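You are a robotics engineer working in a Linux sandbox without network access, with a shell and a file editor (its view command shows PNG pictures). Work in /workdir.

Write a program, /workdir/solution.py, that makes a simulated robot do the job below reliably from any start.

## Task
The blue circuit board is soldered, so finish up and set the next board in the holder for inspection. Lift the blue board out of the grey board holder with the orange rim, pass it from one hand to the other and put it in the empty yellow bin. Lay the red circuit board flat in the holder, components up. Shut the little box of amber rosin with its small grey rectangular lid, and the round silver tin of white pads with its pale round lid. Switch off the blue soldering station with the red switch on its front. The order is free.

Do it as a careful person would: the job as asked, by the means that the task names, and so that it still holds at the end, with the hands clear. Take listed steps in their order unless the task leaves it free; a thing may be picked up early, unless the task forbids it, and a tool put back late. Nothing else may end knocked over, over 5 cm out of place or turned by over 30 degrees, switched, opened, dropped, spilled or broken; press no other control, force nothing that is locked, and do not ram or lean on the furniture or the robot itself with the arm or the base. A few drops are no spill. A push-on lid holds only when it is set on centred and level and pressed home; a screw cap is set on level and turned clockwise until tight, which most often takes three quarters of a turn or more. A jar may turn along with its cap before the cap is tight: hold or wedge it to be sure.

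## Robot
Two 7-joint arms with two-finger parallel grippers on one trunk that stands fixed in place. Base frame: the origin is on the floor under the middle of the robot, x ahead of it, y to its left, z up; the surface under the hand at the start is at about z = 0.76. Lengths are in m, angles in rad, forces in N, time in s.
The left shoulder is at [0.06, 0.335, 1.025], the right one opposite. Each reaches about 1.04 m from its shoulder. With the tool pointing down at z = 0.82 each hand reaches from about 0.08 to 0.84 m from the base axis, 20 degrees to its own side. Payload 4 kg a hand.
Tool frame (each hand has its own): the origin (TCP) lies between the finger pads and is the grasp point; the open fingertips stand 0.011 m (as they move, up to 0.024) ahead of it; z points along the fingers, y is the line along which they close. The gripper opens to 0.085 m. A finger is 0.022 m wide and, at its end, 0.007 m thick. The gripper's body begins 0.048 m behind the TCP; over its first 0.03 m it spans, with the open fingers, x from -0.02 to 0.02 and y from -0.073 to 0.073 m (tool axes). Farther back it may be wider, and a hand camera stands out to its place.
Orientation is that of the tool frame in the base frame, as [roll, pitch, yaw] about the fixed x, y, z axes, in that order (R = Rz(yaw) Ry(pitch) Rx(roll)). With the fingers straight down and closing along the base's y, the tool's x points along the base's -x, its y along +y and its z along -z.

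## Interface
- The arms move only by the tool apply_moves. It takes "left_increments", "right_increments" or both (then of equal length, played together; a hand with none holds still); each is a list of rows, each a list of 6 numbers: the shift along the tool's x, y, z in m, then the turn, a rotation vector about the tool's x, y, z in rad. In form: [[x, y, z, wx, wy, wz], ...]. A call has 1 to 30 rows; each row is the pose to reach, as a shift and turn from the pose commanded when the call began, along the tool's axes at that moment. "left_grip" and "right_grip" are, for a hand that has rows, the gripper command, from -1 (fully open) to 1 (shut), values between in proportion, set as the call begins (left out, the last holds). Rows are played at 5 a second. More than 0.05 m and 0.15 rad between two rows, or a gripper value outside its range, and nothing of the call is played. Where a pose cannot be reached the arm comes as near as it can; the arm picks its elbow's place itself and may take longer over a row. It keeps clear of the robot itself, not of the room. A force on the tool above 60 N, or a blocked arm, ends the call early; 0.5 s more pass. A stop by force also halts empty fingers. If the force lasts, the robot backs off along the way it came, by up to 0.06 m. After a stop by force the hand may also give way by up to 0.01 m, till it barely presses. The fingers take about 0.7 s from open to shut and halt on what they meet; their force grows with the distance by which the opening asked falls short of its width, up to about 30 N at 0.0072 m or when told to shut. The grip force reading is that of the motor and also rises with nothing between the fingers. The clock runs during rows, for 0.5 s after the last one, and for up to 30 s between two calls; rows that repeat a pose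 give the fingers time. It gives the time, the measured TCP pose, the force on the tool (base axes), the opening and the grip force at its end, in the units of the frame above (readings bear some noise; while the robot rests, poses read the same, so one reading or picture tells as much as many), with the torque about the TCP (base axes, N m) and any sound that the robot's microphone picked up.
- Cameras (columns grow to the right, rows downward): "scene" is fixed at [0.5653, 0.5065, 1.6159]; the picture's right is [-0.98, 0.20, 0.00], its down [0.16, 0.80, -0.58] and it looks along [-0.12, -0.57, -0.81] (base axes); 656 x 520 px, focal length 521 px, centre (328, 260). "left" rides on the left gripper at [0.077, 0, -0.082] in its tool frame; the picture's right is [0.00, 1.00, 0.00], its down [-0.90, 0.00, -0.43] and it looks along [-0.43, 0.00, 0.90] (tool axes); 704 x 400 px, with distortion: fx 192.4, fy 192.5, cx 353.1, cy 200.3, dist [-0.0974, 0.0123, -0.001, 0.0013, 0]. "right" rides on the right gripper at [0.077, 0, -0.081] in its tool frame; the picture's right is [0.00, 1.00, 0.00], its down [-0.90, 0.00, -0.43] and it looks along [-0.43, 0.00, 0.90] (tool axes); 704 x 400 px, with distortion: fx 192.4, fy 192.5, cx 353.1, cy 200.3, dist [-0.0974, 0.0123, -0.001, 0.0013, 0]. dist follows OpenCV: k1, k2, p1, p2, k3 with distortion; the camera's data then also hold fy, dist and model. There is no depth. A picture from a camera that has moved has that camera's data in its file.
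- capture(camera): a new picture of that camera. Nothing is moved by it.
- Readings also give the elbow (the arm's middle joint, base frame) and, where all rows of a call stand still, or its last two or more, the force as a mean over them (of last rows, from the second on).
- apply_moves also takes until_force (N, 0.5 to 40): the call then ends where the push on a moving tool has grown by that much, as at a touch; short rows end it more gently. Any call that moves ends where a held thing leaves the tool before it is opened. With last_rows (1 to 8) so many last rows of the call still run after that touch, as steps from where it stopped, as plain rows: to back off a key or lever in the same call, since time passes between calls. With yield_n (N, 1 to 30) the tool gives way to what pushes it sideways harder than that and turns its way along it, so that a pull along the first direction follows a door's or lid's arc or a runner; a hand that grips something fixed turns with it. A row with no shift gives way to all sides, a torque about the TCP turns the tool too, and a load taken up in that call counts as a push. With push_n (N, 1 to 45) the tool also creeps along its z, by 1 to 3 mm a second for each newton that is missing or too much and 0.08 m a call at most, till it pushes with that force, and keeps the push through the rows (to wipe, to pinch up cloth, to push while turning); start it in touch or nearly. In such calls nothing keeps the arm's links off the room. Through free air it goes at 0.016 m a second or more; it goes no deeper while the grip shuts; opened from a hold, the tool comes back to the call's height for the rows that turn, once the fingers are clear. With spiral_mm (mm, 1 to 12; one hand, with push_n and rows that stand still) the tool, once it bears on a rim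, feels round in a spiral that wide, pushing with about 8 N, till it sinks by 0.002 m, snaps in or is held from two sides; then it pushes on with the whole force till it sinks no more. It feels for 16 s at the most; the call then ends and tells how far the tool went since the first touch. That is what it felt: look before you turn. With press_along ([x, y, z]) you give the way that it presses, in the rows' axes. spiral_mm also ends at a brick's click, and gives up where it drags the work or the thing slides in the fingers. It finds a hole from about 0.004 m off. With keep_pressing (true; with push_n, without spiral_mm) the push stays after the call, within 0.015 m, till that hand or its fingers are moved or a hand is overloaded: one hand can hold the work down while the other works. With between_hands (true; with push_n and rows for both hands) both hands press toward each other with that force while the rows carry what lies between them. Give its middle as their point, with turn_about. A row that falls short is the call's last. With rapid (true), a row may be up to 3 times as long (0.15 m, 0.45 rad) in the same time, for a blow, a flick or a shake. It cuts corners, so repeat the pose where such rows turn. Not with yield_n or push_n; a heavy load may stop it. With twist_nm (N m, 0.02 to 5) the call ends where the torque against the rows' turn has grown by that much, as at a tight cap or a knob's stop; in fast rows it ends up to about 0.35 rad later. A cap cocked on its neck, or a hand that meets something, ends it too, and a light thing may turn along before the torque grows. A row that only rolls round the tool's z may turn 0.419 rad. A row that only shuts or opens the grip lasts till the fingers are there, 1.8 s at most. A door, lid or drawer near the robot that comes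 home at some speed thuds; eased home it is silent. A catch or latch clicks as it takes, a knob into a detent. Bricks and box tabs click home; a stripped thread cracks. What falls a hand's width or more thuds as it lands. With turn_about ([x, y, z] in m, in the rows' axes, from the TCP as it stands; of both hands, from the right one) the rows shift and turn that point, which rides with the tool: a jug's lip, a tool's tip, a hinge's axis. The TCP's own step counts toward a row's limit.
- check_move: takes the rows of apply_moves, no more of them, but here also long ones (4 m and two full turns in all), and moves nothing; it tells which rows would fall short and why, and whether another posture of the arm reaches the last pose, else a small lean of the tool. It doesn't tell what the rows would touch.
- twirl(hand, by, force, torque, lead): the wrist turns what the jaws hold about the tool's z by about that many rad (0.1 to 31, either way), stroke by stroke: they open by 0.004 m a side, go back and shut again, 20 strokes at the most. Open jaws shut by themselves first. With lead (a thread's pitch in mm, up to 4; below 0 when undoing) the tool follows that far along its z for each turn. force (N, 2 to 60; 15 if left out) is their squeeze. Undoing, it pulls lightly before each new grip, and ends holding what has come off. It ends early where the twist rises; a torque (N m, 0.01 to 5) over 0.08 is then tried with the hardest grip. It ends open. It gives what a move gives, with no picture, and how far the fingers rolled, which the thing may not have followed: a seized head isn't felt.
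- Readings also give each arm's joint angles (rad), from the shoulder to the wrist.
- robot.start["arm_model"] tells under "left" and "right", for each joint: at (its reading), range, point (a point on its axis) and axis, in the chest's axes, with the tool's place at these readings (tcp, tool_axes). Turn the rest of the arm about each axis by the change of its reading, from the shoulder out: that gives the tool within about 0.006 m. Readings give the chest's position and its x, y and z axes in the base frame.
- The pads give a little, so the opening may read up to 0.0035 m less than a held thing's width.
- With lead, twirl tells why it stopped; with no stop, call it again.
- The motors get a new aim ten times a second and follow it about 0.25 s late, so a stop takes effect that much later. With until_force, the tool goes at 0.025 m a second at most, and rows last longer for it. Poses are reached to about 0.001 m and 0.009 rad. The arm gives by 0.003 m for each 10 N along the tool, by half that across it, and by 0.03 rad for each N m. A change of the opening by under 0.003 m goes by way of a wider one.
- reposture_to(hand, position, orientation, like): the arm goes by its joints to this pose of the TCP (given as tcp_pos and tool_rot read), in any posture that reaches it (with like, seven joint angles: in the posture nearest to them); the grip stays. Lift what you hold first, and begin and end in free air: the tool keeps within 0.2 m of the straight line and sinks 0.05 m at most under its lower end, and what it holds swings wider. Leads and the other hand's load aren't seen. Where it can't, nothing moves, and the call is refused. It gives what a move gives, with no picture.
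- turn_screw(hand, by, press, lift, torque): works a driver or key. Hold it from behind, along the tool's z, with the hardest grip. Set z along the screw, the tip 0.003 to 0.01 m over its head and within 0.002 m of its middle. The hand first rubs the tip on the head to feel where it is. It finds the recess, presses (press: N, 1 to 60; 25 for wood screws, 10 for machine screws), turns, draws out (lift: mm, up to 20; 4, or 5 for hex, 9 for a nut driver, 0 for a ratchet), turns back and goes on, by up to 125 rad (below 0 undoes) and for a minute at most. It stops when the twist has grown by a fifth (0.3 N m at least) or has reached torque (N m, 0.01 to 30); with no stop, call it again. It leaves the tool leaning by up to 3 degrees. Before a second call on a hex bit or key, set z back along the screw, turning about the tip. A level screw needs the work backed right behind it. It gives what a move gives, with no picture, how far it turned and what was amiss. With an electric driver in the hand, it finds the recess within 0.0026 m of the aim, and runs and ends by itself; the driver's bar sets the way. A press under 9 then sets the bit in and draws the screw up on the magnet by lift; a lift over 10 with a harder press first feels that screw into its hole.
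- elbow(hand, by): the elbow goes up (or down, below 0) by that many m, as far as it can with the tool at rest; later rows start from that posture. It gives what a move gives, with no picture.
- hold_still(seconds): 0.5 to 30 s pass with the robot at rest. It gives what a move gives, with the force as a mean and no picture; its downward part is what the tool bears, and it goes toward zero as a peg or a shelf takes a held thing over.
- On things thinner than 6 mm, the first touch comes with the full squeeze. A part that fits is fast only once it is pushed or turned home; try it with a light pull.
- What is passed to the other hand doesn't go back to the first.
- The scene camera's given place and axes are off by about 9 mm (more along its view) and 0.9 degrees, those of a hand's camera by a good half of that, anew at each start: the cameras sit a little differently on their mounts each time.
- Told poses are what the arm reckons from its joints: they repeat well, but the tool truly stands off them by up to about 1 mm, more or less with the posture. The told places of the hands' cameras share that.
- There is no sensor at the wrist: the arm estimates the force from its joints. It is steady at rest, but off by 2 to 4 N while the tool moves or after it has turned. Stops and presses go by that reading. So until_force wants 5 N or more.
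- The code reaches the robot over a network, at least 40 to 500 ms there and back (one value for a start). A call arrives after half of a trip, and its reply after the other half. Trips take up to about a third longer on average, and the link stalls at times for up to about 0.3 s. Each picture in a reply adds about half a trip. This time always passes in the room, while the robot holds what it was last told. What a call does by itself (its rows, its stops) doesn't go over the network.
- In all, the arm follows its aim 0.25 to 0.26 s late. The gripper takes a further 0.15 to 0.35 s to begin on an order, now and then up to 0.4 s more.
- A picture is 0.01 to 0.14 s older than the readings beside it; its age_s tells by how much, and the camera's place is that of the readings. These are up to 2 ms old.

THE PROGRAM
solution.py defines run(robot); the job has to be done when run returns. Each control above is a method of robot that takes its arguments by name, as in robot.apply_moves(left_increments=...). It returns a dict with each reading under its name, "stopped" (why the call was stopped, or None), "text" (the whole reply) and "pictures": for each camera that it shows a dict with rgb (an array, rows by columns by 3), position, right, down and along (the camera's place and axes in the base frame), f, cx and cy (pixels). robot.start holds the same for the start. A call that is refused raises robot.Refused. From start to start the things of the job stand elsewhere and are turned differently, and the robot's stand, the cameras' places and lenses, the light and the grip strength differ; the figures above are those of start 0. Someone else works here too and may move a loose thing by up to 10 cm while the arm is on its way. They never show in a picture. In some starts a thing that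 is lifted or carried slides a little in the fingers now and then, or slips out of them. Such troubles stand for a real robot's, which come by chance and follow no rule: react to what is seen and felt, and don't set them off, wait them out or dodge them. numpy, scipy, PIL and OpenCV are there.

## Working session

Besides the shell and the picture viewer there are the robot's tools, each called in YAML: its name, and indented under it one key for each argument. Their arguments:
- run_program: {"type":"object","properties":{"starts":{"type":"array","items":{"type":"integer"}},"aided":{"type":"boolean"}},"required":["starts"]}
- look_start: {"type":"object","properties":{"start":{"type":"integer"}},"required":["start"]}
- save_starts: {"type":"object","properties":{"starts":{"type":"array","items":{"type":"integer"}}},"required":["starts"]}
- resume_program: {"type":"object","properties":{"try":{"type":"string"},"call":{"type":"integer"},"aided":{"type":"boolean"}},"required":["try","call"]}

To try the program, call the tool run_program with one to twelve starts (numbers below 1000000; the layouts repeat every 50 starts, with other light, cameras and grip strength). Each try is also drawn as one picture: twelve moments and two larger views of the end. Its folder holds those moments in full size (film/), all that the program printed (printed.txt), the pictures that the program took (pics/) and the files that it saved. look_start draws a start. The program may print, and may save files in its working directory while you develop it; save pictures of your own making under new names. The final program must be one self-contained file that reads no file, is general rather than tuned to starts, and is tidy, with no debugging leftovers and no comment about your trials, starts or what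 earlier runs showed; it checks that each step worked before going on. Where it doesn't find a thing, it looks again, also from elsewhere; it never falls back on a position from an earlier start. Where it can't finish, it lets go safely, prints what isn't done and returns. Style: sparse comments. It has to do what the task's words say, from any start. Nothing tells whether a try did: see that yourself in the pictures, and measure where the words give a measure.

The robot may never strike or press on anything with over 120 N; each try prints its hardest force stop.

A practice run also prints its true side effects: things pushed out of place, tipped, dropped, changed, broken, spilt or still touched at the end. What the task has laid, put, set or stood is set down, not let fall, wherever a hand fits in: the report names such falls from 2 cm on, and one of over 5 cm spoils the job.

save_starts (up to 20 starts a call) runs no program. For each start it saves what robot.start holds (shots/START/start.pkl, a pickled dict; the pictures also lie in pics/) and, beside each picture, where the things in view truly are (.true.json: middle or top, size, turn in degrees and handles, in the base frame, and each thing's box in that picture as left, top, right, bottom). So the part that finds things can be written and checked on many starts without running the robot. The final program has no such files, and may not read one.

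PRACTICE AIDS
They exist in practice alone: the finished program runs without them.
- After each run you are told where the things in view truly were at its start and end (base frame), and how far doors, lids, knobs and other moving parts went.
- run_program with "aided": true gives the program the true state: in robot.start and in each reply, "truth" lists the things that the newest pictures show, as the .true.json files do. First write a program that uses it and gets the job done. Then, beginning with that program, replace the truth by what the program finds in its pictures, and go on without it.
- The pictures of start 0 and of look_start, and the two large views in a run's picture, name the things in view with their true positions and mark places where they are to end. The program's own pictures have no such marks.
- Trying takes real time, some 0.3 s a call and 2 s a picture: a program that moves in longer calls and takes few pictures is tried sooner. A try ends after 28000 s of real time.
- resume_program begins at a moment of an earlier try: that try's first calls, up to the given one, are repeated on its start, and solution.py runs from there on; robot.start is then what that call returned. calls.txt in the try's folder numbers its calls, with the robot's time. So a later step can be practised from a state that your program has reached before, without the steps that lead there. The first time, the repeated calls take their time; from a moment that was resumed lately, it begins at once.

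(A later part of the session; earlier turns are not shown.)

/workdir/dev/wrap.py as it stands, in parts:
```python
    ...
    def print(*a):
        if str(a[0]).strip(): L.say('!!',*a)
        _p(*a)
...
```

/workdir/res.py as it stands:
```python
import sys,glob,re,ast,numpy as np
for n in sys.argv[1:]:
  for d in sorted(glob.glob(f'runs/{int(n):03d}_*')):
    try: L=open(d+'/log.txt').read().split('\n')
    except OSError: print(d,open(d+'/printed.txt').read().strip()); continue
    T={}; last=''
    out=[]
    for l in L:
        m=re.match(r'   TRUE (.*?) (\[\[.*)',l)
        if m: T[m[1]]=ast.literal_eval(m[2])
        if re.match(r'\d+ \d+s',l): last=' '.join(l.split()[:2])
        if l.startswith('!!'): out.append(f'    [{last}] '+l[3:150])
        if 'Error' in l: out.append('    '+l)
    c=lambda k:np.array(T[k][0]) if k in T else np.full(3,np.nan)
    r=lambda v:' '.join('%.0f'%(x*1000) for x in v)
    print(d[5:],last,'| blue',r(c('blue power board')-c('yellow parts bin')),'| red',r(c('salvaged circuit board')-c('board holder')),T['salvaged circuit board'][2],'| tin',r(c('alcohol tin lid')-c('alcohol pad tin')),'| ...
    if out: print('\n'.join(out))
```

run_program:
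  starts: [40,41,42,43,44,45,46,47,48,49]

```text
start 40: the program ran to its end; ended at 601 s after 311 calls; force stops 0; side effects: none; picture: runs/041_start40/film.png
truly, at the start (base frame, m): blue power board middle [0.58, 0.17, 0.779], turned -90.0 degrees; yellow parts bin middle [0.354, 0.278, 0.79], turned -85.0 degrees; salvaged circuit board middle [0.46, 0.005, 0.765], turned -66.0 degrees; board holder bed top [0.58, 0.17, 0.774], turned -90.0 degrees; rosin box middle [0.567, -0.251, 0.766], turned -17.0 degrees; alcohol pad tin middle [0.285, 0.08, 0.771], turned -110.0 degrees; soldering station switch middle [0.743, 0.184, 0.803], turned to 12.0 degrees (shut -12.0, open 12.0); battery lock slider middle [0.309, -0.131, 0.791], slid to 0.0 (shut 0.0, open 0.003); laptop fan wheel middle [0.349, -0.154, 0.785], turned to 0.0 degrees (shut 0.0, open 360.0); drive caddy middle [0.466, -0.194, 0.785], turned -96.0 degrees; rechargeable cell middle [0.566, 0.414, 0.767], turned -82.0 degrees; solder reel middle [0.45, 0.563, 0.793], turned -90.0 degrees; rechargeable cell middle [0.578, 0.381, 0.767], turned -113.0 degrees; card reader middle [0.526, -0.09, 0.764], turned 77.0 degrees; memory module middle [0.354, -0.291, 0.786], turned -96.0 degrees; iron cord middle [0.62, 0.295, 0.771]
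truly, at the end (base frame, m): blue power board middle [0.354, 0.28, 0.769], turned 95.0 degrees; yellow parts bin middle [0.354, 0.278, 0.79], turned -85.0 degrees; salvaged circuit board middle [0.58, 0.17, 0.779], turned -90.0 degrees; board holder bed top [0.58, 0.17, 0.774], turned -90.0 degrees; rosin box middle [0.569, -0.25, 0.766], turned -17.0 degrees; alcohol pad tin middle [0.285, 0.081, 0.771], turned -110.0 degrees; soldering station switch middle [0.743, 0.184, 0.801], turned to -12.0 degrees (shut -12.0, open 12.0); solder reel middle [0.45, 0.563, 0.793], turned -90.0 degrees; laptop middle [0.383, -0.284, 0.78], turned -96.0 degrees; memory module middle [0.354, -0.291, 0.786], turned -96.0 degrees; memory module middle [0.344, -0.29, 0.782], turned -96.0 degrees; mouse main button middle [0.542, -0.399, 0.779], slid to -0.0 (shut 0.0, open 0.001); computer mouse middle [0.549, -0.428, 0.774], turned -102.0 degrees; mouse wheel middle [0.554, -0.403, 0.776], turned to 0.0 degrees (shut 0.0, open 360.0); laptop lid middle [0.384, -0.284, 0.764], turned to -0.0 degrees (shut 0.0, open 130.0); blue memory bundle middle [0.556, -0.539, 0.785], turned -114.0 degrees
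truly, parts that move: soldering station switch turns from -12 (shut) to 12 (open) degrees: 12 at the start, -12 to 12 on the way, -12 at the end; battery lock slider slides from 0 (shut) to 3 (open) mm: 0 at the start, 0 to 0 on the way, 0 at the end; laptop fan wheel turns from 0 (shut) to 360 (open) degrees: 0 at the start, 0 to 0 on the way, 0 at the end; laptop lid turns from 0 (shut) to 130 (open) degrees: -0 at the start, -0 to -0 on the way, -0 at the end; mouse main button slides from 0 (shut) to 1 (open) mm: -0 at the start, -0 to -0 on the way, -0 at the end; mouse menu button slides from 0 (shut) to 1 (open) mm: -0 at the start, -0 to -0 on the way, -0 at the end; pad plus key slides from 0 (shut) to 3 (open) mm: -0 at the start, -0 to -0 on the way, -0 at the end; pad minus key slides from 0 (shut) to 3 (open) mm: -0 at the start, -0 to -0 on the way, -0 at the end

start 41: the program ran to its end; ended at 839 s after 463 calls; force stops 0; side effects: none; picture: runs/041_start41/film.png
truly, at the start (base frame, m): blue power board middle [0.58, 0.12, 0.779], turned -90.0 degrees; yellow parts bin middle [0.383, 0.244, 0.79], turned -87.0 degrees; salvaged circuit board middle [0.389, 0.016, 0.765], turned 139.0 degrees; board holder bed top [0.58, 0.12, 0.774], turned -90.0 degrees; rosin box middle [0.822, -0.135, 0.766], turned 92.0 degrees; alcohol pad tin middle [0.296, -0.005, 0.771], turned 161.0 degrees; soldering station switch middle [0.743, 0.134, 0.803], turned to 12.0 degrees (shut -12.0, open 12.0); laptop fan wheel middle [0.349, -0.204, 0.785], turned to 0.0 degrees (shut 0.0, open 360.0); drive caddy middle [0.466, -0.244, 0.785], turned -96.0 degrees; battery lock slider middle [0.309, -0.181, 0.791], slid to 0.0 (shut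 0.0, open 0.003); card reader middle [0.526, -0.14, 0.764], turned 77.0 degrees; rosin box lid middle [0.59, -0.23, 0.762], turned -90.0 degrees; memory module middle [0.354, -0.341, 0.786], turned -96.0 degrees; dust brush middle [0.524, 0.058, 0.765], turned 90.0 degrees; memory module middle [0.344, -0.34, 0.782], turned -96.0 degrees; laptop lid middle [0.384, -0.334, 0.764], turned to -0.0 degrees (shut 0.0, open 130.0)
truly, at the end (base frame, m): blue power board middle [0.384, 0.245, 0.769], turned 93.0 degrees; yellow parts bin middle [0.383, 0.244, 0.79], turned -87.0 degrees; salvaged circuit board middle [0.58, 0.12, 0.779], turned -90.0 degrees; board holder bed top [0.58, 0.12, 0.774], turned -90.0 degrees; rosin box middle [0.706, -0.211, 0.766], turned 180.0 degrees; alcohol pad tin middle [0.296, -0.005, 0.771], turned 161.0 degrees; soldering station switch middle [0.743, 0.134, 0.801], turned to -12.0 degrees (shut -12.0, open 12.0); solder reel middle [0.45, 0.513, 0.793], turned -90.0 degrees; memory module middle [0.354, -0.341, 0.786], turned -96.0 degrees; laptop middle [0.383, -0.334, 0.78], turned -96.0 degrees; memory module middle [0.344, -0.34, 0.782], turned -96.0 degrees; laptop lid middle [0.384, -0.334, 0.764], turned to -0.0 degrees (shut 0.0, open 130.0); mouse main button middle [0.542, -0.449, 0.779], slid to -0.0 (shut 0.0, open 0.001); computer mouse middle [0.549, -0.478, 0.774], turned -102.0 degrees; mouse menu button middle [0.567, -0.454, 0.779], slid to -0.0 (shut 0.0, open 0.001); drive caddy middle [0.466, -0.244, 0.785], turned -96.0 degrees
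truly, parts that move: soldering station switch turns from -12 (shut) to 12 (open) degrees: 12 at the start, -12 to 12 on the way, -12 at the end; laptop fan wheel turns from 0 (shut) to 360 (open) degrees: 0 at the start, 0 to 0 on the way, 0 at the end; battery lock slider slides from 0 (shut) to 3 (open) mm: 0 at the start, 0 to 0 on the way, 0 at the end; laptop lid turns from 0 (shut) to 130 (open) degrees: -0 at the start, -0 to -0 on the way, -0 at the end; mouse main button slides from 0 (shut) to 1 (open) mm: -0 at the start, -0 to -0 on the way, -0 at the end; mouse menu button slides from 0 (shut) to 1 (open) mm: -0 at the start, -0 to -0 on the way, -0 at the end; pad plus key slides from 0 (shut) to 3 (open) mm: -0 at the start, -0 to -0 on the way, -0 at the end; pad minus key slides from 0 (shut) to 3 (open) mm: -0 at the start, -0 to -0 on the way, -0 at the end
shut the tin: the right hand did not arrive (stopped in row 4 (right hand): the held thing left the tool; the commanded pose is now the measured one)
shut the rosin box: there is no room to take the rosin box

start 42: the program ran to its end; ended at 608 s after 344 calls; force stops 0; side effects: none; picture: runs/041_start42/film.png
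truly, at the start (base frame, m): blue power board middle [0.58, 0.17, 0.779], turned -90.0 degrees; yellow parts bin middle [0.331, 0.357, 0.79], turned -100.0 degrees; salvaged circuit board middle [0.379, 0.017, 0.765], turned 21.0 degrees; board holder bed top [0.58, 0.17, 0.774], turned -90.0 degrees; rosin box middle [0.602, -0.323, 0.766], turned 50.0 degrees; alcohol pad tin middle [0.462, 0.22, 0.771], turned -80.0 degrees; soldering station switch middle [0.743, 0.184, 0.803], turned to 12.0 degrees (shut -12.0, open 12.0); drive caddy middle [0.466, -0.194, 0.785], turned -96.0 degrees; laptop fan wheel middle [0.349, -0.154, 0.785], turned to 0.0 degrees (shut 0.0, open 360.0); battery lock slider middle [0.309, -0.131, 0.791], slid to 0.0 (shut 0.0, open 0.003); board holder middle [0.58, 0.17, 0.77], turned -90.0 degrees; iron cord middle [0.62, 0.295, 0.771]; card reader middle [0.526, -0.09, 0.764], turned 77.0 degrees; dust brush middle [0.524, 0.108, 0.765], turned 90.0 degrees; rechargeable cell middle [0.578, 0.381, 0.767], turned -113.0 degrees; soldering iron middle [0.706, 0.34, 0.803], turned -90.0 degrees
truly, at the end (base frame, m): blue power board middle [0.331, 0.354, 0.769], turned -98.0 degrees; yellow parts bin middle [0.331, 0.357, 0.79], turned -100.0 degrees; salvaged circuit board middle [0.58, 0.17, 0.779], turned 90.0 degrees; board holder bed top [0.58, 0.17, 0.774], turned -90.0 degrees; rosin box middle [0.604, -0.324, 0.766], turned 50.0 degrees; alcohol pad tin middle [0.464, 0.217, 0.771], turned -80.0 degrees; soldering station switch middle [0.743, 0.184, 0.801], turned to -12.0 degrees (shut -12.0, open 12.0); solder reel middle [0.45, 0.563, 0.793], turned -90.0 degrees; laptop middle [0.383, -0.284, 0.78], turned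 -96.0 degrees; memory module middle [0.354, -0.291, 0.786], turned -96.0 degrees; memory module middle [0.344, -0.29, 0.782], turned -96.0 degrees; mouse main button middle [0.542, -0.399, 0.779], slid to -0.0 (shut 0.0, open 0.001); computer mouse middle [0.549, -0.428, 0.774], turned -102.0 degrees; pad plus key middle [0.37, 0.65, 0.778], slid to -0.0 (shut 0.0, open 0.003); mouse wheel middle [0.554, -0.403, 0.776], turned to 0.0 degrees (shut 0.0, open 360.0); laptop lid middle [0.384, -0.284, 0.764], turned to -0.0 degrees (shut 0.0, open 130.0)
truly, parts that move: soldering station switch turns from -12 (shut) to 12 (open) degrees: 12 at the start, -12 to 12 on the way, -12 at the end; laptop fan wheel turns from 0 (shut) to 360 (open) degrees: 0 at the start, 0 to 0 on the way, 0 at the end; battery lock slider slides from 0 (shut) to 3 (open) mm: 0 at the start, 0 to 0 on the way, 0 at the end; laptop lid turns from 0 (shut) to 130 (open) degrees: -0 at the start, -0 to -0 on the way, -0 at the end; mouse main button slides from 0 (shut) to 1 (open) mm: -0 at the start, -0 to -0 on the way, -0 at the end; mouse wheel turns from 0 (shut) to 360 (open) degrees: 0 at the start, 0 to 0 on the way, 0 at the end; mouse menu button slides from 0 (shut) to 1 (open) mm: -0 at the start, -0 to -0 on the way, -0 at the end; pad plus key slides from 0 (shut) to 3 (open) mm: -0 at the start, -0 to -0 on the way, -0 at the end
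shut the tin: the tin lid did not snap home

start 43: the program ran to its end; ended at 498 s after 311 calls; force stops 0; side effects: none; picture: runs/041_start43/film.png
truly, at the start (base frame, m): blue power board middle [0.58, 0.12, 0.779], turned -90.0 degrees; yellow parts bin middle [0.31, 0.386, 0.79], turned -172.0 degrees; salvaged circuit board middle [0.447, 0.006, 0.765], turned -3.0 degrees; board holder bed top [0.58, 0.12, 0.774], turned -90.0 degrees; rosin box middle [0.598, -0.378, 0.766], turned 46.0 degrees; alcohol pad tin middle [0.394, 0.148, 0.771], turned -70.0 degrees; soldering station switch middle [0.743, 0.134, 0.803], turned to 12.0 degrees (shut -12.0, open 12.0); drive caddy middle [0.466, -0.244, 0.785], turned -96.0 degrees; laptop fan wheel middle [0.349, -0.204, 0.785], turned to 0.0 degrees (shut 0.0, open 360.0); battery lock slider middle [0.309, -0.181, 0.791], slid to 0.0 (shut 0.0, open 0.003); card reader middle [0.526, -0.14, 0.764], turned 77.0 degrees; memory module middle [0.354, -0.341, 0.786], turned -96.0 degrees; memory module middle [0.344, -0.34, 0.782], turned -96.0 degrees; laptop middle [0.383, -0.334, 0.78], turned -96.0 degrees; rosin box lid middle [0.59, -0.23, 0.762], turned -90.0 degrees; laptop lid middle [0.384, -0.334, 0.764], turned to -0.0 degrees (shut 0.0, open 130.0)
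truly, at the end (base frame, m): blue power board middle [0.31, 0.388, 0.769], turned 98.0 degrees; yellow parts bin middle [0.31, 0.386, 0.79], turned -172.0 degrees; salvaged circuit board middle [0.58, 0.12, 0.779], turned 90.0 degrees; board holder bed top [0.58, 0.12, 0.774], turned -90.0 degrees; rosin box middle [0.6, -0.378, 0.766], turned 46.0 degrees; alcohol pad tin middle [0.395, 0.149, 0.771], turned -70.0 degrees; soldering station switch middle [0.743, 0.134, 0.801], turned to -12.0 degrees (shut -12.0, open 12.0); solder reel middle [0.45, 0.513, 0.793], turned -90.0 degrees; memory module middle [0.354, -0.341, 0.786], turned -96.0 degrees; laptop middle [0.383, -0.334, 0.78], turned -96.0 degrees; memory module middle [0.344, -0.34, 0.782], turned -96.0 degrees; pad minus key middle [0.399, 0.6, 0.778], slid to -0.0 (shut 0.0, open 0.003); laptop lid middle [0.384, -0.334, 0.764], turned to -0.0 degrees (shut 0.0, open 130.0); mouse main button middle [0.542, -0.449, 0.779], slid to -0.0 (shut 0.0, open 0.001); computer mouse middle [0.549, -0.478, 0.774], turned -102.0 degrees; mouse menu button middle [0.567, -0.454, 0.779], slid to -0.0 (shut 0.0, open 0.001)
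truly, parts that move: soldering station switch turns from -12 (shut) to 12 (open) degrees: 12 at the start, -12 to 12 on the way, -12 at the end; laptop fan wheel turns from 0 (shut) to 360 (open) degrees: 0 at the start, 0 to 0 on the way, 0 at the end; battery lock slider slides from 0 (shut) to 3 (open) mm: 0 at the start, 0 to 0 on the way, 0 at the end; laptop lid turns from 0 (shut) to 130 (open) degrees: -0 at the start, -0 to -0 on the way, -0 at the end; mouse main button slides from 0 (shut) to 1 (open) mm: -0 at the start, -0 to -0 on the way, -0 at the end; mouse menu button slides from 0 (shut) to 1 (open) mm: -0 at the start, -0 to -0 on the way, -0 at the end; pad plus key slides from 0 (shut) to 3 (open) mm: -0 at the start, -0 to -0 on the way, -0 at the end; pad minus key slides from 0 (shut) to 3 (open) mm: -0 at the start, -0 to -0 on the way, -0 at the end

start 44: the program ran to its end; ended at 608 s after 354 calls; force stops 0; side effects: none; picture: runs/041_start44/film.png
truly, at the start (base frame, m): blue power board middle [0.58, 0.07, 0.779], turned -90.0 degrees; yellow parts bin middle [0.333, 0.265, 0.79], turned 104.0 degrees; salvaged circuit board middle [0.426, -0.053, 0.765], turned 116.0 degrees; board holder bed top [0.58, 0.07, 0.774], turned -90.0 degrees; rosin box middle [0.755, -0.178, 0.766], turned 87.0 degrees; alcohol pad tin middle [0.393, 0.095, 0.771], turned 9.0 degrees; soldering station switch middle [0.743, 0.084, 0.803], turned to 12.0 degrees (shut -12.0, open 12.0); rechargeable cell middle [0.566, 0.314, 0.767], turned -82.0 degrees; rechargeable cell middle [0.578, 0.281, 0.767], turned -113.0 degrees; solder reel middle [0.45, 0.464, 0.793], turned -90.0 degrees; soldering iron middle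 [0.706, 0.24, 0.803], turned -90.0 degrees; iron cord middle [0.62, 0.195, 0.771]; hard drive middle [0.568, 0.396, 0.764], turned -11.0 degrees; laptop fan wheel middle [0.349, -0.254, 0.785], turned to 0.0 degrees (shut 0.0, open 360.0); battery lock slider middle [0.309, -0.231, 0.791], slid to 0.0 (shut 0.0, open 0.003); drive caddy middle [0.467, -0.294, 0.785], turned -96.0 degrees
truly, at the end (base frame, m): blue power board middle [0.333, 0.268, 0.769], turned 104.0 degrees; yellow parts bin middle [0.333, 0.265, 0.79], turned 104.0 degrees; salvaged circuit board middle [0.58, 0.069, 0.779], turned 90.0 degrees; board holder bed top [0.58, 0.07, 0.774], turned -90.0 degrees; rosin box middle [0.688, -0.254, 0.766], turned 89.0 degrees; alcohol pad tin middle [0.393, 0.095, 0.771], turned 9.0 degrees; soldering station switch middle [0.743, 0.084, 0.801], turned to -12.0 degrees (shut -12.0, open 12.0); memory module middle [0.354, -0.391, 0.786], turned -96.0 degrees; laptop middle [0.383, -0.384, 0.78], turned -96.0 degrees; memory module middle [0.344, -0.39, 0.782], turned -96.0 degrees; solder reel middle [0.45, 0.464, 0.793], turned -90.0 degrees; laptop lid middle [0.384, -0.384, 0.764], turned to -0.0 degrees (shut 0.0, open 130.0); drive caddy middle [0.467, -0.294, 0.785], turned -96.0 degrees; mouse main button middle [0.542, -0.499, 0.779], slid to -0.0 (shut 0.0, open 0.001); laptop fan wheel middle [0.349, -0.254, 0.785], turned to 0.0 degrees (shut 0.0, open 360.0); mouse menu button middle [0.567, -0.504, 0.779], slid to -0.0 (shut 0.0, open 0.001)
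truly, parts that move: soldering station switch turns from -12 (shut) to 12 (open) degrees: 12 at the start, -12 to 12 on the way, -12 at the end; laptop fan wheel turns from 0 (shut) to 360 (open) degrees: 0 at the start, 0 to 0 on the way, 0 at the end; battery lock slider slides from 0 (shut) to 3 (open) mm: 0 at the start, 0 to 0 on the way, 0 at the end; laptop lid turns from 0 (shut) to 130 (open) degrees: -0 at the start, -0 to -0 on the way, -0 at the end; mouse main button slides from 0 (shut) to 1 (open) mm: -0 at the start, -0 to -0 on the way, -0 at the end; pad minus key slides from 0 (shut) to 3 (open) mm: -0 at the start, -0 to -0 on the way, -0 at the end; pad plus key slides from 0 (shut) to 3 (open) mm: -0 at the start, -0 to -0 on the way, -0 at the end; pad enter key slides from 0 (shut) to 3 (open) mm: -0 at the start, -0 to -0 on the way, -0 at the end

start 45: the program ran to its end; ended at 556 s after 316 calls; force stops 0; side effects: none; picture: runs/041_start45/film.png
truly, at the start (base frame, m): blue power board middle [0.53, 0.12, 0.779], turned -90.0 degrees; yellow parts bin middle [0.307, 0.357, 0.79], turned -117.0 degrees; salvaged circuit board middle [0.318, -0.05, 0.765], turned -48.0 degrees; board holder bed top [0.53, 0.12, 0.774], turned -90.0 degrees; rosin box middle [0.575, -0.067, 0.766], turned 123.0 degrees; alcohol pad tin middle [0.361, 0.152, 0.771], turned -109.0 degrees; soldering station switch middle [0.693, 0.134, 0.803], turned to 12.0 degrees (shut -12.0, open 12.0); rechargeable cell middle [0.516, 0.364, 0.767], turned -82.0 degrees; rechargeable cell middle [0.528, 0.331, 0.767], turned -113.0 degrees; card reader middle [0.476, -0.14, 0.764], turned 77.0 degrees; soldering iron middle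 [0.656, 0.29, 0.803], turned -90.0 degrees; iron cord middle [0.57, 0.245, 0.771]; solder reel middle [0.4, 0.514, 0.793], turned -90.0 degrees; drive caddy middle [0.417, -0.244, 0.785], turned -96.0 degrees; hard drive middle [0.518, 0.446, 0.764], turned -11.0 degrees; laptop fan wheel middle [0.299, -0.204, 0.785], turned to 0.0 degrees (shut 0.0, open 360.0)
truly, at the end (base frame, m): blue power board middle [0.309, 0.359, 0.769], turned 63.0 degrees; yellow parts bin middle [0.307, 0.357, 0.79], turned -117.0 degrees; salvaged circuit board middle [0.53, 0.12, 0.779], turned 90.0 degrees; board holder bed top [0.53, 0.12, 0.774], turned -90.0 degrees; rosin box middle [0.578, -0.067, 0.766], turned 124.0 degrees; alcohol pad tin middle [0.361, 0.153, 0.771], turned -109.0 degrees; soldering station switch middle [0.693, 0.134, 0.801], turned to -12.0 degrees (shut -12.0, open 12.0); solder reel middle [0.4, 0.514, 0.793], turned -90.0 degrees; laptop middle [0.333, -0.334, 0.78], turned -96.0 degrees; mouse main button middle [0.492, -0.449, 0.779], slid to -0.0 (shut 0.0, open 0.001); memory module middle [0.304, -0.341, 0.786], turned -96.0 degrees; mouse wheel middle [0.504, -0.453, 0.776], turned to 0.0 degrees (shut 0.0, open 360.0); pad minus key middle [0.349, 0.6, 0.778], slid to -0.0 (shut 0.0, open 0.003); memory module middle [0.294, -0.34, 0.782], turned -96.0 degrees; computer mouse middle [0.499, -0.478, 0.774], turned -102.0 degrees; pad plus key middle [0.32, 0.6, 0.778], slid to -0.0 (shut 0.0, open 0.003)
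truly, parts that move: soldering station switch turns from -12 (shut) to 12 (open) degrees: 12 at the start, -12 to 12 on the way, -12 at the end; laptop fan wheel turns from 0 (shut) to 360 (open) degrees: 0 at the start, 0 to 0 on the way, 0 at the end; battery lock slider slides from 0 (shut) to 3 (open) mm: 0 at the start, 0 to 0 on the way, 0 at the end; laptop lid turns from 0 (shut) to 130 (open) degrees: -0 at the start, -0 to -0 on the way, -0 at the end; mouse main button slides from 0 (shut) to 1 (open) mm: -0 at the start, -0 to -0 on the way, -0 at the end; mouse menu button slides from 0 (shut) to 1 (open) mm: -0 at the start, -0 to -0 on the way, -0 at the end; pad minus key slides from 0 (shut) to 3 (open) mm: -0 at the start, -0 to -0 on the way, -0 at the end; pad plus key slides from 0 (shut) to 3 (open) mm: -0 at the start, -0 to -0 on the way, -0 at the end

start 46: the program ran to its end; ended at 947 s after 513 calls; force stops 0; side effects: none; picture: runs/041_start46/film.png
truly, at the start (base frame, m): blue power board middle [0.58, 0.12, 0.779], turned -90.0 degrees; yellow parts bin middle [0.405, 0.267, 0.79], turned -135.0 degrees; salvaged circuit board middle [0.332, 0.03, 0.765], turned -160.0 degrees; board holder bed top [0.58, 0.12, 0.774], turned -90.0 degrees; rosin box middle [0.892, -0.181, 0.766], turned -18.0 degrees; alcohol pad tin middle [0.46, 0.104, 0.771], turned 160.0 degrees; soldering station switch middle [0.743, 0.134, 0.803], turned to 12.0 degrees (shut -12.0, open 12.0); drive caddy middle [0.467, -0.244, 0.785], turned -96.0 degrees; laptop fan wheel middle [0.349, -0.204, 0.785], turned to 0.0 degrees (shut 0.0, open 360.0); battery lock slider middle [0.309, -0.181, 0.791], slid to 0.0 (shut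 0.0, open 0.003); card reader middle [0.526, -0.14, 0.764], turned 77.0 degrees; memory module middle [0.354, -0.341, 0.786], turned -96.0 degrees; rosin box lid middle [0.59, -0.23, 0.762], turned -90.0 degrees; memory module middle [0.344, -0.34, 0.782], turned -96.0 degrees; laptop middle [0.383, -0.334, 0.78], turned -96.0 degrees; laptop lid middle [0.384, -0.334, 0.764], turned to -0.0 degrees (shut 0.0, open 130.0)
truly, at the end (base frame, m): blue power board middle [0.404, 0.265, 0.769], turned -134.0 degrees; yellow parts bin middle [0.405, 0.267, 0.79], turned -135.0 degrees; salvaged circuit board middle [0.58, 0.122, 0.779], turned -90.0 degrees; board holder bed top [0.58, 0.12, 0.774], turned -90.0 degrees; rosin box middle [0.704, -0.209, 0.766], turned 0.0 degrees; alcohol pad tin middle [0.462, 0.105, 0.771], turned 160.0 degrees; soldering station switch middle [0.743, 0.134, 0.801], turned to -12.0 degrees (shut -12.0, open 12.0); memory module middle [0.354, -0.341, 0.786], turned -96.0 degrees; laptop middle [0.383, -0.334, 0.78], turned -96.0 degrees; memory module middle [0.344, -0.34, 0.782], turned -96.0 degrees; laptop lid middle [0.384, -0.334, 0.764], turned to -0.0 degrees (shut 0.0, open 130.0); mouse main button middle [0.542, -0.449, 0.779], slid to -0.0 (shut 0.0, open 0.001); computer mouse middle [0.549, -0.478, 0.774], turned -102.0 degrees; mouse menu button middle [0.567, -0.454, 0.779], slid to -0.0 (shut 0.0, open 0.001); drive caddy middle [0.467, -0.244, 0.785], turned -96.0 degrees; blue memory bundle middle [0.556, -0.588, 0.785], turned -114.0 degrees
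truly, parts that move: soldering station switch turns from -12 (shut) to 12 (open) degrees: 12 at the start, -12 to 12 on the way, -12 at the end; laptop fan wheel turns from 0 (shut) to 360 (open) degrees: 0 at the start, 0 to 0 on the way, 0 at the end; battery lock slider slides from 0 (shut) to 3 (open) mm: 0 at the start, 0 to 0 on the way, 0 at the end; laptop lid turns from 0 (shut) to 130 (open) degrees: -0 at the start, -0 to -0 on the way, -0 at the end; mouse main button slides from 0 (shut) to 1 (open) mm: -0 at the start, -0 to -0 on the way, -0 at the end; mouse menu button slides from 0 (shut) to 1 (open) mm: -0 at the start, -0 to -0 on the way, -0 at the end; pad plus key slides from 0 (shut) to 3 (open) mm: -0 at the start, -0 to -0 on the way, -0 at the end; pad minus key slides from 0 (shut) to 3 (open) mm: -0 at the start, -0 to -0 on the way, -0 at the end

start 47: the program ran to its end; ended at 579 s after 351 calls; force stops 0; side effects: none; picture: runs/041_start47/film.png
truly, at the start (base frame, m): blue power board middle [0.58, 0.12, 0.779], turned -90.0 degrees; yellow parts bin middle [0.42, 0.296, 0.79], turned 84.0 degrees; salvaged circuit board middle [0.299, -0.005, 0.765], turned -48.0 degrees; board holder bed top [0.58, 0.12, 0.774], turned -90.0 degrees; rosin box middle [0.809, -0.11, 0.766], turned -164.0 degrees; alcohol pad tin middle [0.438, 0.143, 0.771], turned 154.0 degrees; soldering station switch middle [0.743, 0.134, 0.803], turned to 12.0 degrees (shut -12.0, open 12.0); battery lock slider middle [0.309, -0.181, 0.791], slid to 0.0 (shut 0.0, open 0.003); laptop fan wheel middle [0.349, -0.204, 0.785], turned to 0.0 degrees (shut 0.0, open 360.0); alcohol tin lid middle [0.32, 0.12, 0.761],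 turned -90.0 degrees; drive caddy middle [0.466, -0.244, 0.785], turned -96.0 degrees; card reader middle [0.526, -0.14, 0.764], turned 77.0 degrees; rechargeable cell middle [0.578, 0.331, 0.767], turned -113.0 degrees; rechargeable cell middle [0.566, 0.364, 0.767], turned -82.0 degrees; solder reel middle [0.45, 0.513, 0.793], turned -90.0 degrees; dust brush middle [0.524, 0.058, 0.765], turned 90.0 degrees
truly, at the end (base frame, m): blue power board middle [0.42, 0.294, 0.769], turned -96.0 degrees; yellow parts bin middle [0.42, 0.296, 0.79], turned 84.0 degrees; salvaged circuit board middle [0.58, 0.119, 0.779], turned -90.0 degrees; board holder bed top [0.58, 0.12, 0.774], turned -90.0 degrees; rosin box middle [0.695, -0.03, 0.766], turned -180.0 degrees; alcohol pad tin middle [0.438, 0.143, 0.771], turned 154.0 degrees; soldering station switch middle [0.743, 0.134, 0.801], turned to -12.0 degrees (shut -12.0, open 12.0); memory module middle [0.354, -0.341, 0.786], turned -96.0 degrees; laptop middle [0.383, -0.334, 0.78], turned -96.0 degrees; memory module middle [0.344, -0.34, 0.782], turned -96.0 degrees; laptop lid middle [0.384, -0.334, 0.764], turned to -0.0 degrees (shut 0.0, open 130.0); mouse main button middle [0.542, -0.449, 0.779], slid to -0.0 (shut 0.0, open 0.001); computer mouse middle [0.549, -0.478, 0.774], turned -102.0 degrees; mouse menu button middle [0.567, -0.454, 0.779], slid to -0.0 (shut 0.0, open 0.001); drive caddy middle [0.466, -0.244, 0.785], turned -96.0 degrees; blue memory bundle middle [0.556, -0.589, 0.785], turned -114.0 degrees
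truly, parts that move: soldering station switch turns from -12 (shut) to 12 (open) degrees: 12 at the start, -12 to 12 on the way, -12 at the end; battery lock slider slides from 0 (shut) to 3 (open) mm: 0 at the start, 0 to 0 on the way, 0 at the end; laptop fan wheel turns from 0 (shut) to 360 (open) degrees: 0 at the start, 0 to 0 on the way, 0 at the end; laptop lid turns from 0 (shut) to 130 (open) degrees: -0 at the start, -0 to -0 on the way, -0 at the end; mouse main button slides from 0 (shut) to 1 (open) mm: -0 at the start, -0 to -0 on the way, -0 at the end; mouse menu button slides from 0 (shut) to 1 (open) mm: -0 at the start, -0 to -0 on the way, -0 at the end; pad plus key slides from 0 (shut) to 3 (open) mm: -0 at the start, -0 to -0 on the way, -0 at the end; pad minus key slides from 0 (shut) to 3 (open) mm: -0 at the start, -0 to -0 on the way, -0 at the end

start 48: the program ran to its end; ended at 539 s after 319 calls; force stops 0; side effects: none; picture: runs/041_start48/film.png
truly, at the start (base frame, m): blue power board middle [0.58, 0.17, 0.779], turned -90.0 degrees; yellow parts bin middle [0.344, 0.392, 0.79], turned 96.0 degrees; salvaged circuit board middle [0.423, 0.098, 0.765], turned -146.0 degrees; board holder bed top [0.58, 0.17, 0.774], turned -90.0 degrees; rosin box middle [0.581, -0.333, 0.766], turned 168.0 degrees; alcohol pad tin middle [0.461, 0.19, 0.771], turned -11.0 degrees; soldering station switch middle [0.743, 0.184, 0.803], turned to 12.0 degrees (shut -12.0, open 12.0); rechargeable cell middle [0.566, 0.414, 0.767], turned -82.0 degrees; rechargeable cell middle [0.578, 0.381, 0.767], turned -113.0 degrees; solder reel middle [0.45, 0.564, 0.793], turned -90.0 degrees; soldering iron middle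 [0.706, 0.34, 0.803], turned -90.0 degrees; hard drive middle [0.568, 0.496, 0.764], turned -11.0 degrees; iron cord middle [0.62, 0.295, 0.771]; brass wool middle [0.69, 0.413, 0.779], slid to -0.0 (shut 0.0, open 0.011); brass wool tip cleaner middle [0.69, 0.413, 0.773], turned -90.0 degrees; drive caddy middle [0.467, -0.194, 0.785], turned -96.0 degrees
truly, at the end (base frame, m): blue power board middle [0.345, 0.393, 0.769], turned 97.0 degrees; yellow parts bin middle [0.344, 0.392, 0.79], turned 96.0 degrees; salvaged circuit board middle [0.58, 0.171, 0.779], turned -90.0 degrees; board holder bed top [0.58, 0.17, 0.774], turned -90.0 degrees; rosin box middle [0.584, -0.332, 0.766], turned 168.0 degrees; alcohol pad tin middle [0.463, 0.188, 0.771], turned -11.0 degrees; soldering station switch middle [0.743, 0.184, 0.801], turned to -12.0 degrees (shut -12.0, open 12.0); solder reel middle [0.45, 0.564, 0.793], turned -90.0 degrees; laptop middle [0.383, -0.284, 0.78], turned -96.0 degrees; memory module middle [0.354, -0.291, 0.786], turned -96.0 degrees; memory module middle [0.344, -0.29, 0.782], turned -96.0 degrees; mouse main button middle [0.542, -0.399, 0.779], slid to -0.0 (shut 0.0, open 0.001); computer mouse middle [0.549, -0.428, 0.774], turned -102.0 degrees; pad plus key middle [0.37, 0.65, 0.778], slid to -0.0 (shut 0.0, open 0.003); pad minus key middle [0.399, 0.65, 0.778], slid to -0.0 (shut 0.0, open 0.003); mouse wheel middle [0.554, -0.403, 0.776], turned to 0.0 degrees (shut 0.0, open 360.0)
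truly, parts that move: soldering station switch turns from -12 (shut) to 12 (open) degrees: 12 at the start, -12 to 12 on the way, -12 at the end; brass wool slides from 0 (shut) to 11 (open) mm: -0 at the start, -0 to -0 on the way, -0 at the end; laptop fan wheel turns from 0 (shut) to 360 (open) degrees: 0 at the start, 0 to 0 on the way, 0 at the end; laptop lid turns from 0 (shut) to 130 (open) degrees: -0 at the start, -0 to -0 on the way, -0 at the end; mouse main button slides from 0 (shut) to 1 (open) mm: -0 at the start, -0 to -0 on the way, -0 at the end; mouse menu button slides from 0 (shut) to 1 (open) mm: -0 at the start, -0 to -0 on the way, -0 at the end; pad plus key slides from 0 (shut) to 3 (open) mm: -0 at the start, -0 to -0 on the way, -0 at the end; pad minus key slides from 0 (shut) to 3 (open) mm: -0 at the start, -0 to -0 on the way, -0 at the end

start 49: the program ran to its end; ended at 486 s after 319 calls; force stops 0; side effects: none; picture: runs/041_start49/film.png
truly, at the start (base frame, m): blue power board middle [0.58, 0.12, 0.779], turned -90.0 degrees; yellow parts bin middle [0.379, 0.322, 0.79], turned 85.0 degrees; salvaged circuit board middle [0.295, -0.002, 0.765], turned -21.0 degrees; board holder bed top [0.58, 0.12, 0.774], turned -90.0 degrees; rosin box middle [0.55, -0.326, 0.766], turned 74.0 degrees; alcohol pad tin middle [0.444, 0.033, 0.771], turned 34.0 degrees; soldering station switch middle [0.743, 0.134, 0.803], turned to 12.0 degrees (shut -12.0, open 12.0); drive caddy middle [0.466, -0.244, 0.785], turned -96.0 degrees; laptop fan wheel middle [0.349, -0.204, 0.785], turned to 0.0 degrees (shut 0.0, open 360.0); battery lock slider middle [0.309, -0.181, 0.791], slid to 0.0 (shut 0.0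, open 0.003); card reader middle [0.526, -0.14, 0.764], turned 77.0 degrees; memory module middle [0.354, -0.341, 0.786], turned -96.0 degrees; memory module middle [0.344, -0.34, 0.782], turned -96.0 degrees; laptop middle [0.383, -0.334, 0.78], turned -96.0 degrees; rosin box lid middle [0.59, -0.23, 0.762], turned -90.0 degrees; laptop lid middle [0.384, -0.334, 0.764], turned to -0.0 degrees (shut 0.0, open 130.0)
truly, at the end (base frame, m): blue power board middle [0.379, 0.32, 0.769], turned -95.0 degrees; yellow parts bin middle [0.379, 0.322, 0.79], turned 85.0 degrees; salvaged circuit board middle [0.58, 0.12, 0.779], turned -90.0 degrees; board holder bed top [0.58, 0.12, 0.774], turned -90.0 degrees; rosin box middle [0.551, -0.326, 0.766], turned 74.0 degrees; alcohol pad tin middle [0.445, 0.034, 0.771], turned 34.0 degrees; soldering station switch middle [0.743, 0.134, 0.801], turned to -12.0 degrees (shut -12.0, open 12.0); memory module middle [0.354, -0.341, 0.786], turned -96.0 degrees; laptop middle [0.383, -0.334, 0.78], turned -96.0 degrees; memory module middle [0.344, -0.34, 0.782], turned -96.0 degrees; laptop lid middle [0.384, -0.334, 0.764], turned to -0.0 degrees (shut 0.0, open 130.0); mouse main button middle [0.542, -0.449, 0.779], slid to -0.0 (shut 0.0, open 0.001); computer mouse middle [0.549, -0.478, 0.774], turned -102.0 degrees; mouse menu button middle [0.567, -0.454, 0.779], slid to -0.0 (shut 0.0, open 0.001); drive caddy middle [0.466, -0.244, 0.785], turned -96.0 degrees; rosin box lid middle [0.551, -0.326, 0.775], turned -106.0 degrees
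truly, parts that move: soldering station switch turns from -12 (shut) to 12 (open) degrees: 12 at the start, -12 to 12 on the way, -12 at the end; laptop fan wheel turns from 0 (shut) to 360 (open) degrees: 0 at the start, 0 to 0 on the way, 0 at the end; battery lock slider slides from 0 (shut) to 3 (open) mm: 0 at the start, 0 to 0 on the way, 0 at the end; laptop lid turns from 0 (shut) to 130 (open) degrees: -0 at the start, -0 to -0 on the way, -0 at the end; mouse main button slides from 0 (shut) to 1 (open) mm: -0 at the start, -0 to -0 on the way, -0 at the end; mouse menu button slides from 0 (shut) to 1 (open) mm: -0 at the start, -0 to -0 on the way, -0 at the end; pad plus key slides from 0 (shut) to 3 (open) mm: -0 at the start, -0 to -0 on the way, -0 at the end; pad minus key slides from 0 (shut) to 3 (open) mm: -0 at the start, -0 to -0 on the way, -0 at the end
shut the tin: the fingers missed the tin lid
```

```bash
cd /workdir && python3 res.py 041 | cut -c1-160; ls runs/041_start40
```

```text
runs/041_start40 
runs/041_start41 shut the tin: the right hand did not arrive (stopped in row 4 (right hand): the held thing left the tool; the commanded pose is now the measure
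shut the rosin box: there is no room to take the rosin box
runs/041_start42 shut the tin: the tin lid did not snap home
runs/041_start43 
runs/041_start44 
runs/041_start45 
runs/041_start46 
runs/041_start47 
runs/041_start48 
runs/041_start49 shut the tin: the fingers missed the tin lid
calls.txt
film
film.png
pics
printed.txt
solution.py
```

```bash
cd /workdir && md5sum solution.py && ls runs | tail -12 && ls runs/041_start40 runs/041_start40/film && ls runs/041_start40/pics | tail -10 && cat runs/041_start40/printed.txt
```

```text
a9affb723637e73720b85ada86e99940  solution.py
040_start159
040_start209
041_start40
041_start41
041_start42
041_start43
041_start44
041_start45
041_start46
041_start47
041_start48
041_start49
runs/041_start40:
calls.txt
film
film.png
pics
printed.txt
solution.py

runs/041_start40/film:
00_0s.png
01_26s.png
02_56s.png
03_80s.png
04_103s.png
05_132s.png
06_202s.png
07_252s.png
08_314s.png
09_391s.png
10_510s.png
11_601s.png
317_right.json
317_right.png
321_right.json
321_right.png
334_right.json
334_right.png
349_right.json
349_right.png
352_right.json
352_right.png
```

View /workdir/runs/041_start40/film.png

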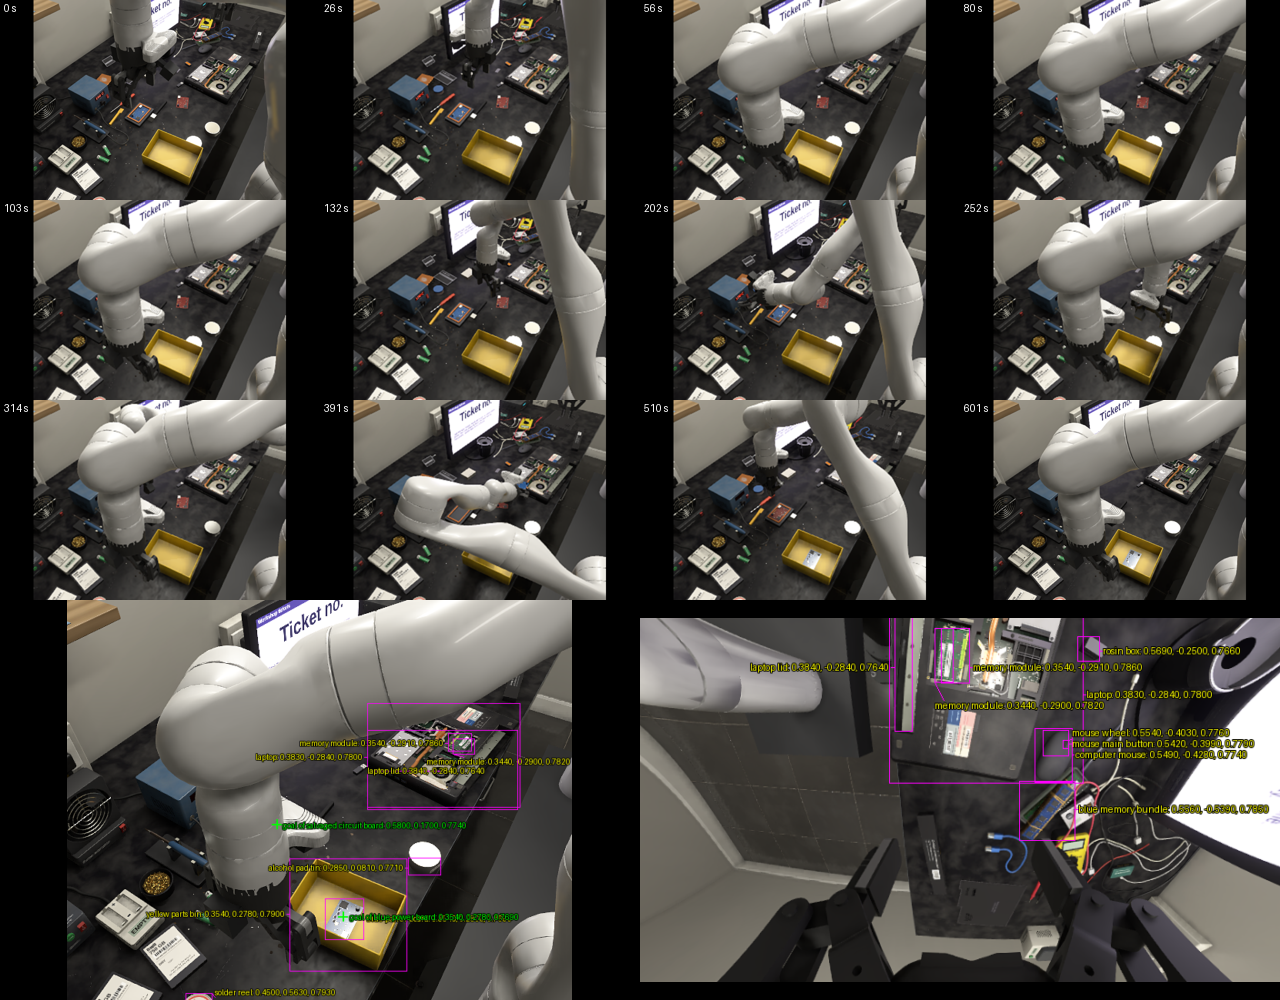

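```bash
cd /workdir && python3 -c "
from PIL import Image
import glob
for s in range(40,50):
    f=sorted(glob.glob(f'runs/041_start{s}/film/*.png'))
    print(s,f[-1],Image.open(f[-1]).size,Image.open(f'runs/041_start{s}/film.png').size)
"
```

```text
40 runs/041_start40/film/11_601s.png (640, 400) (1280, 1000)
41 runs/041_start41/film/11_839s.png (640, 400) (1280, 1000)
42 runs/041_start42/film/11_608s.png (640, 400) (1280, 1000)
43 runs/041_start43/film/11_498s.png (640, 400) (1280, 1000)
44 runs/041_start44/film/11_608s.png (640, 400) (1280, 1000)
45 runs/041_start45/film/11_556s.png (640, 400) (1280, 1000)
46 runs/041_start46/film/11_947s.png (640, 400) (1280, 1000)
47 runs/041_start47/film/11_579s.png (640, 400) (1280, 1000)
48 runs/041_start48/film/11_539s.png (640, 400) (1280, 1000)
49 runs/041_start49/film/11_486s.png (640, 400) (1280, 1000)
```

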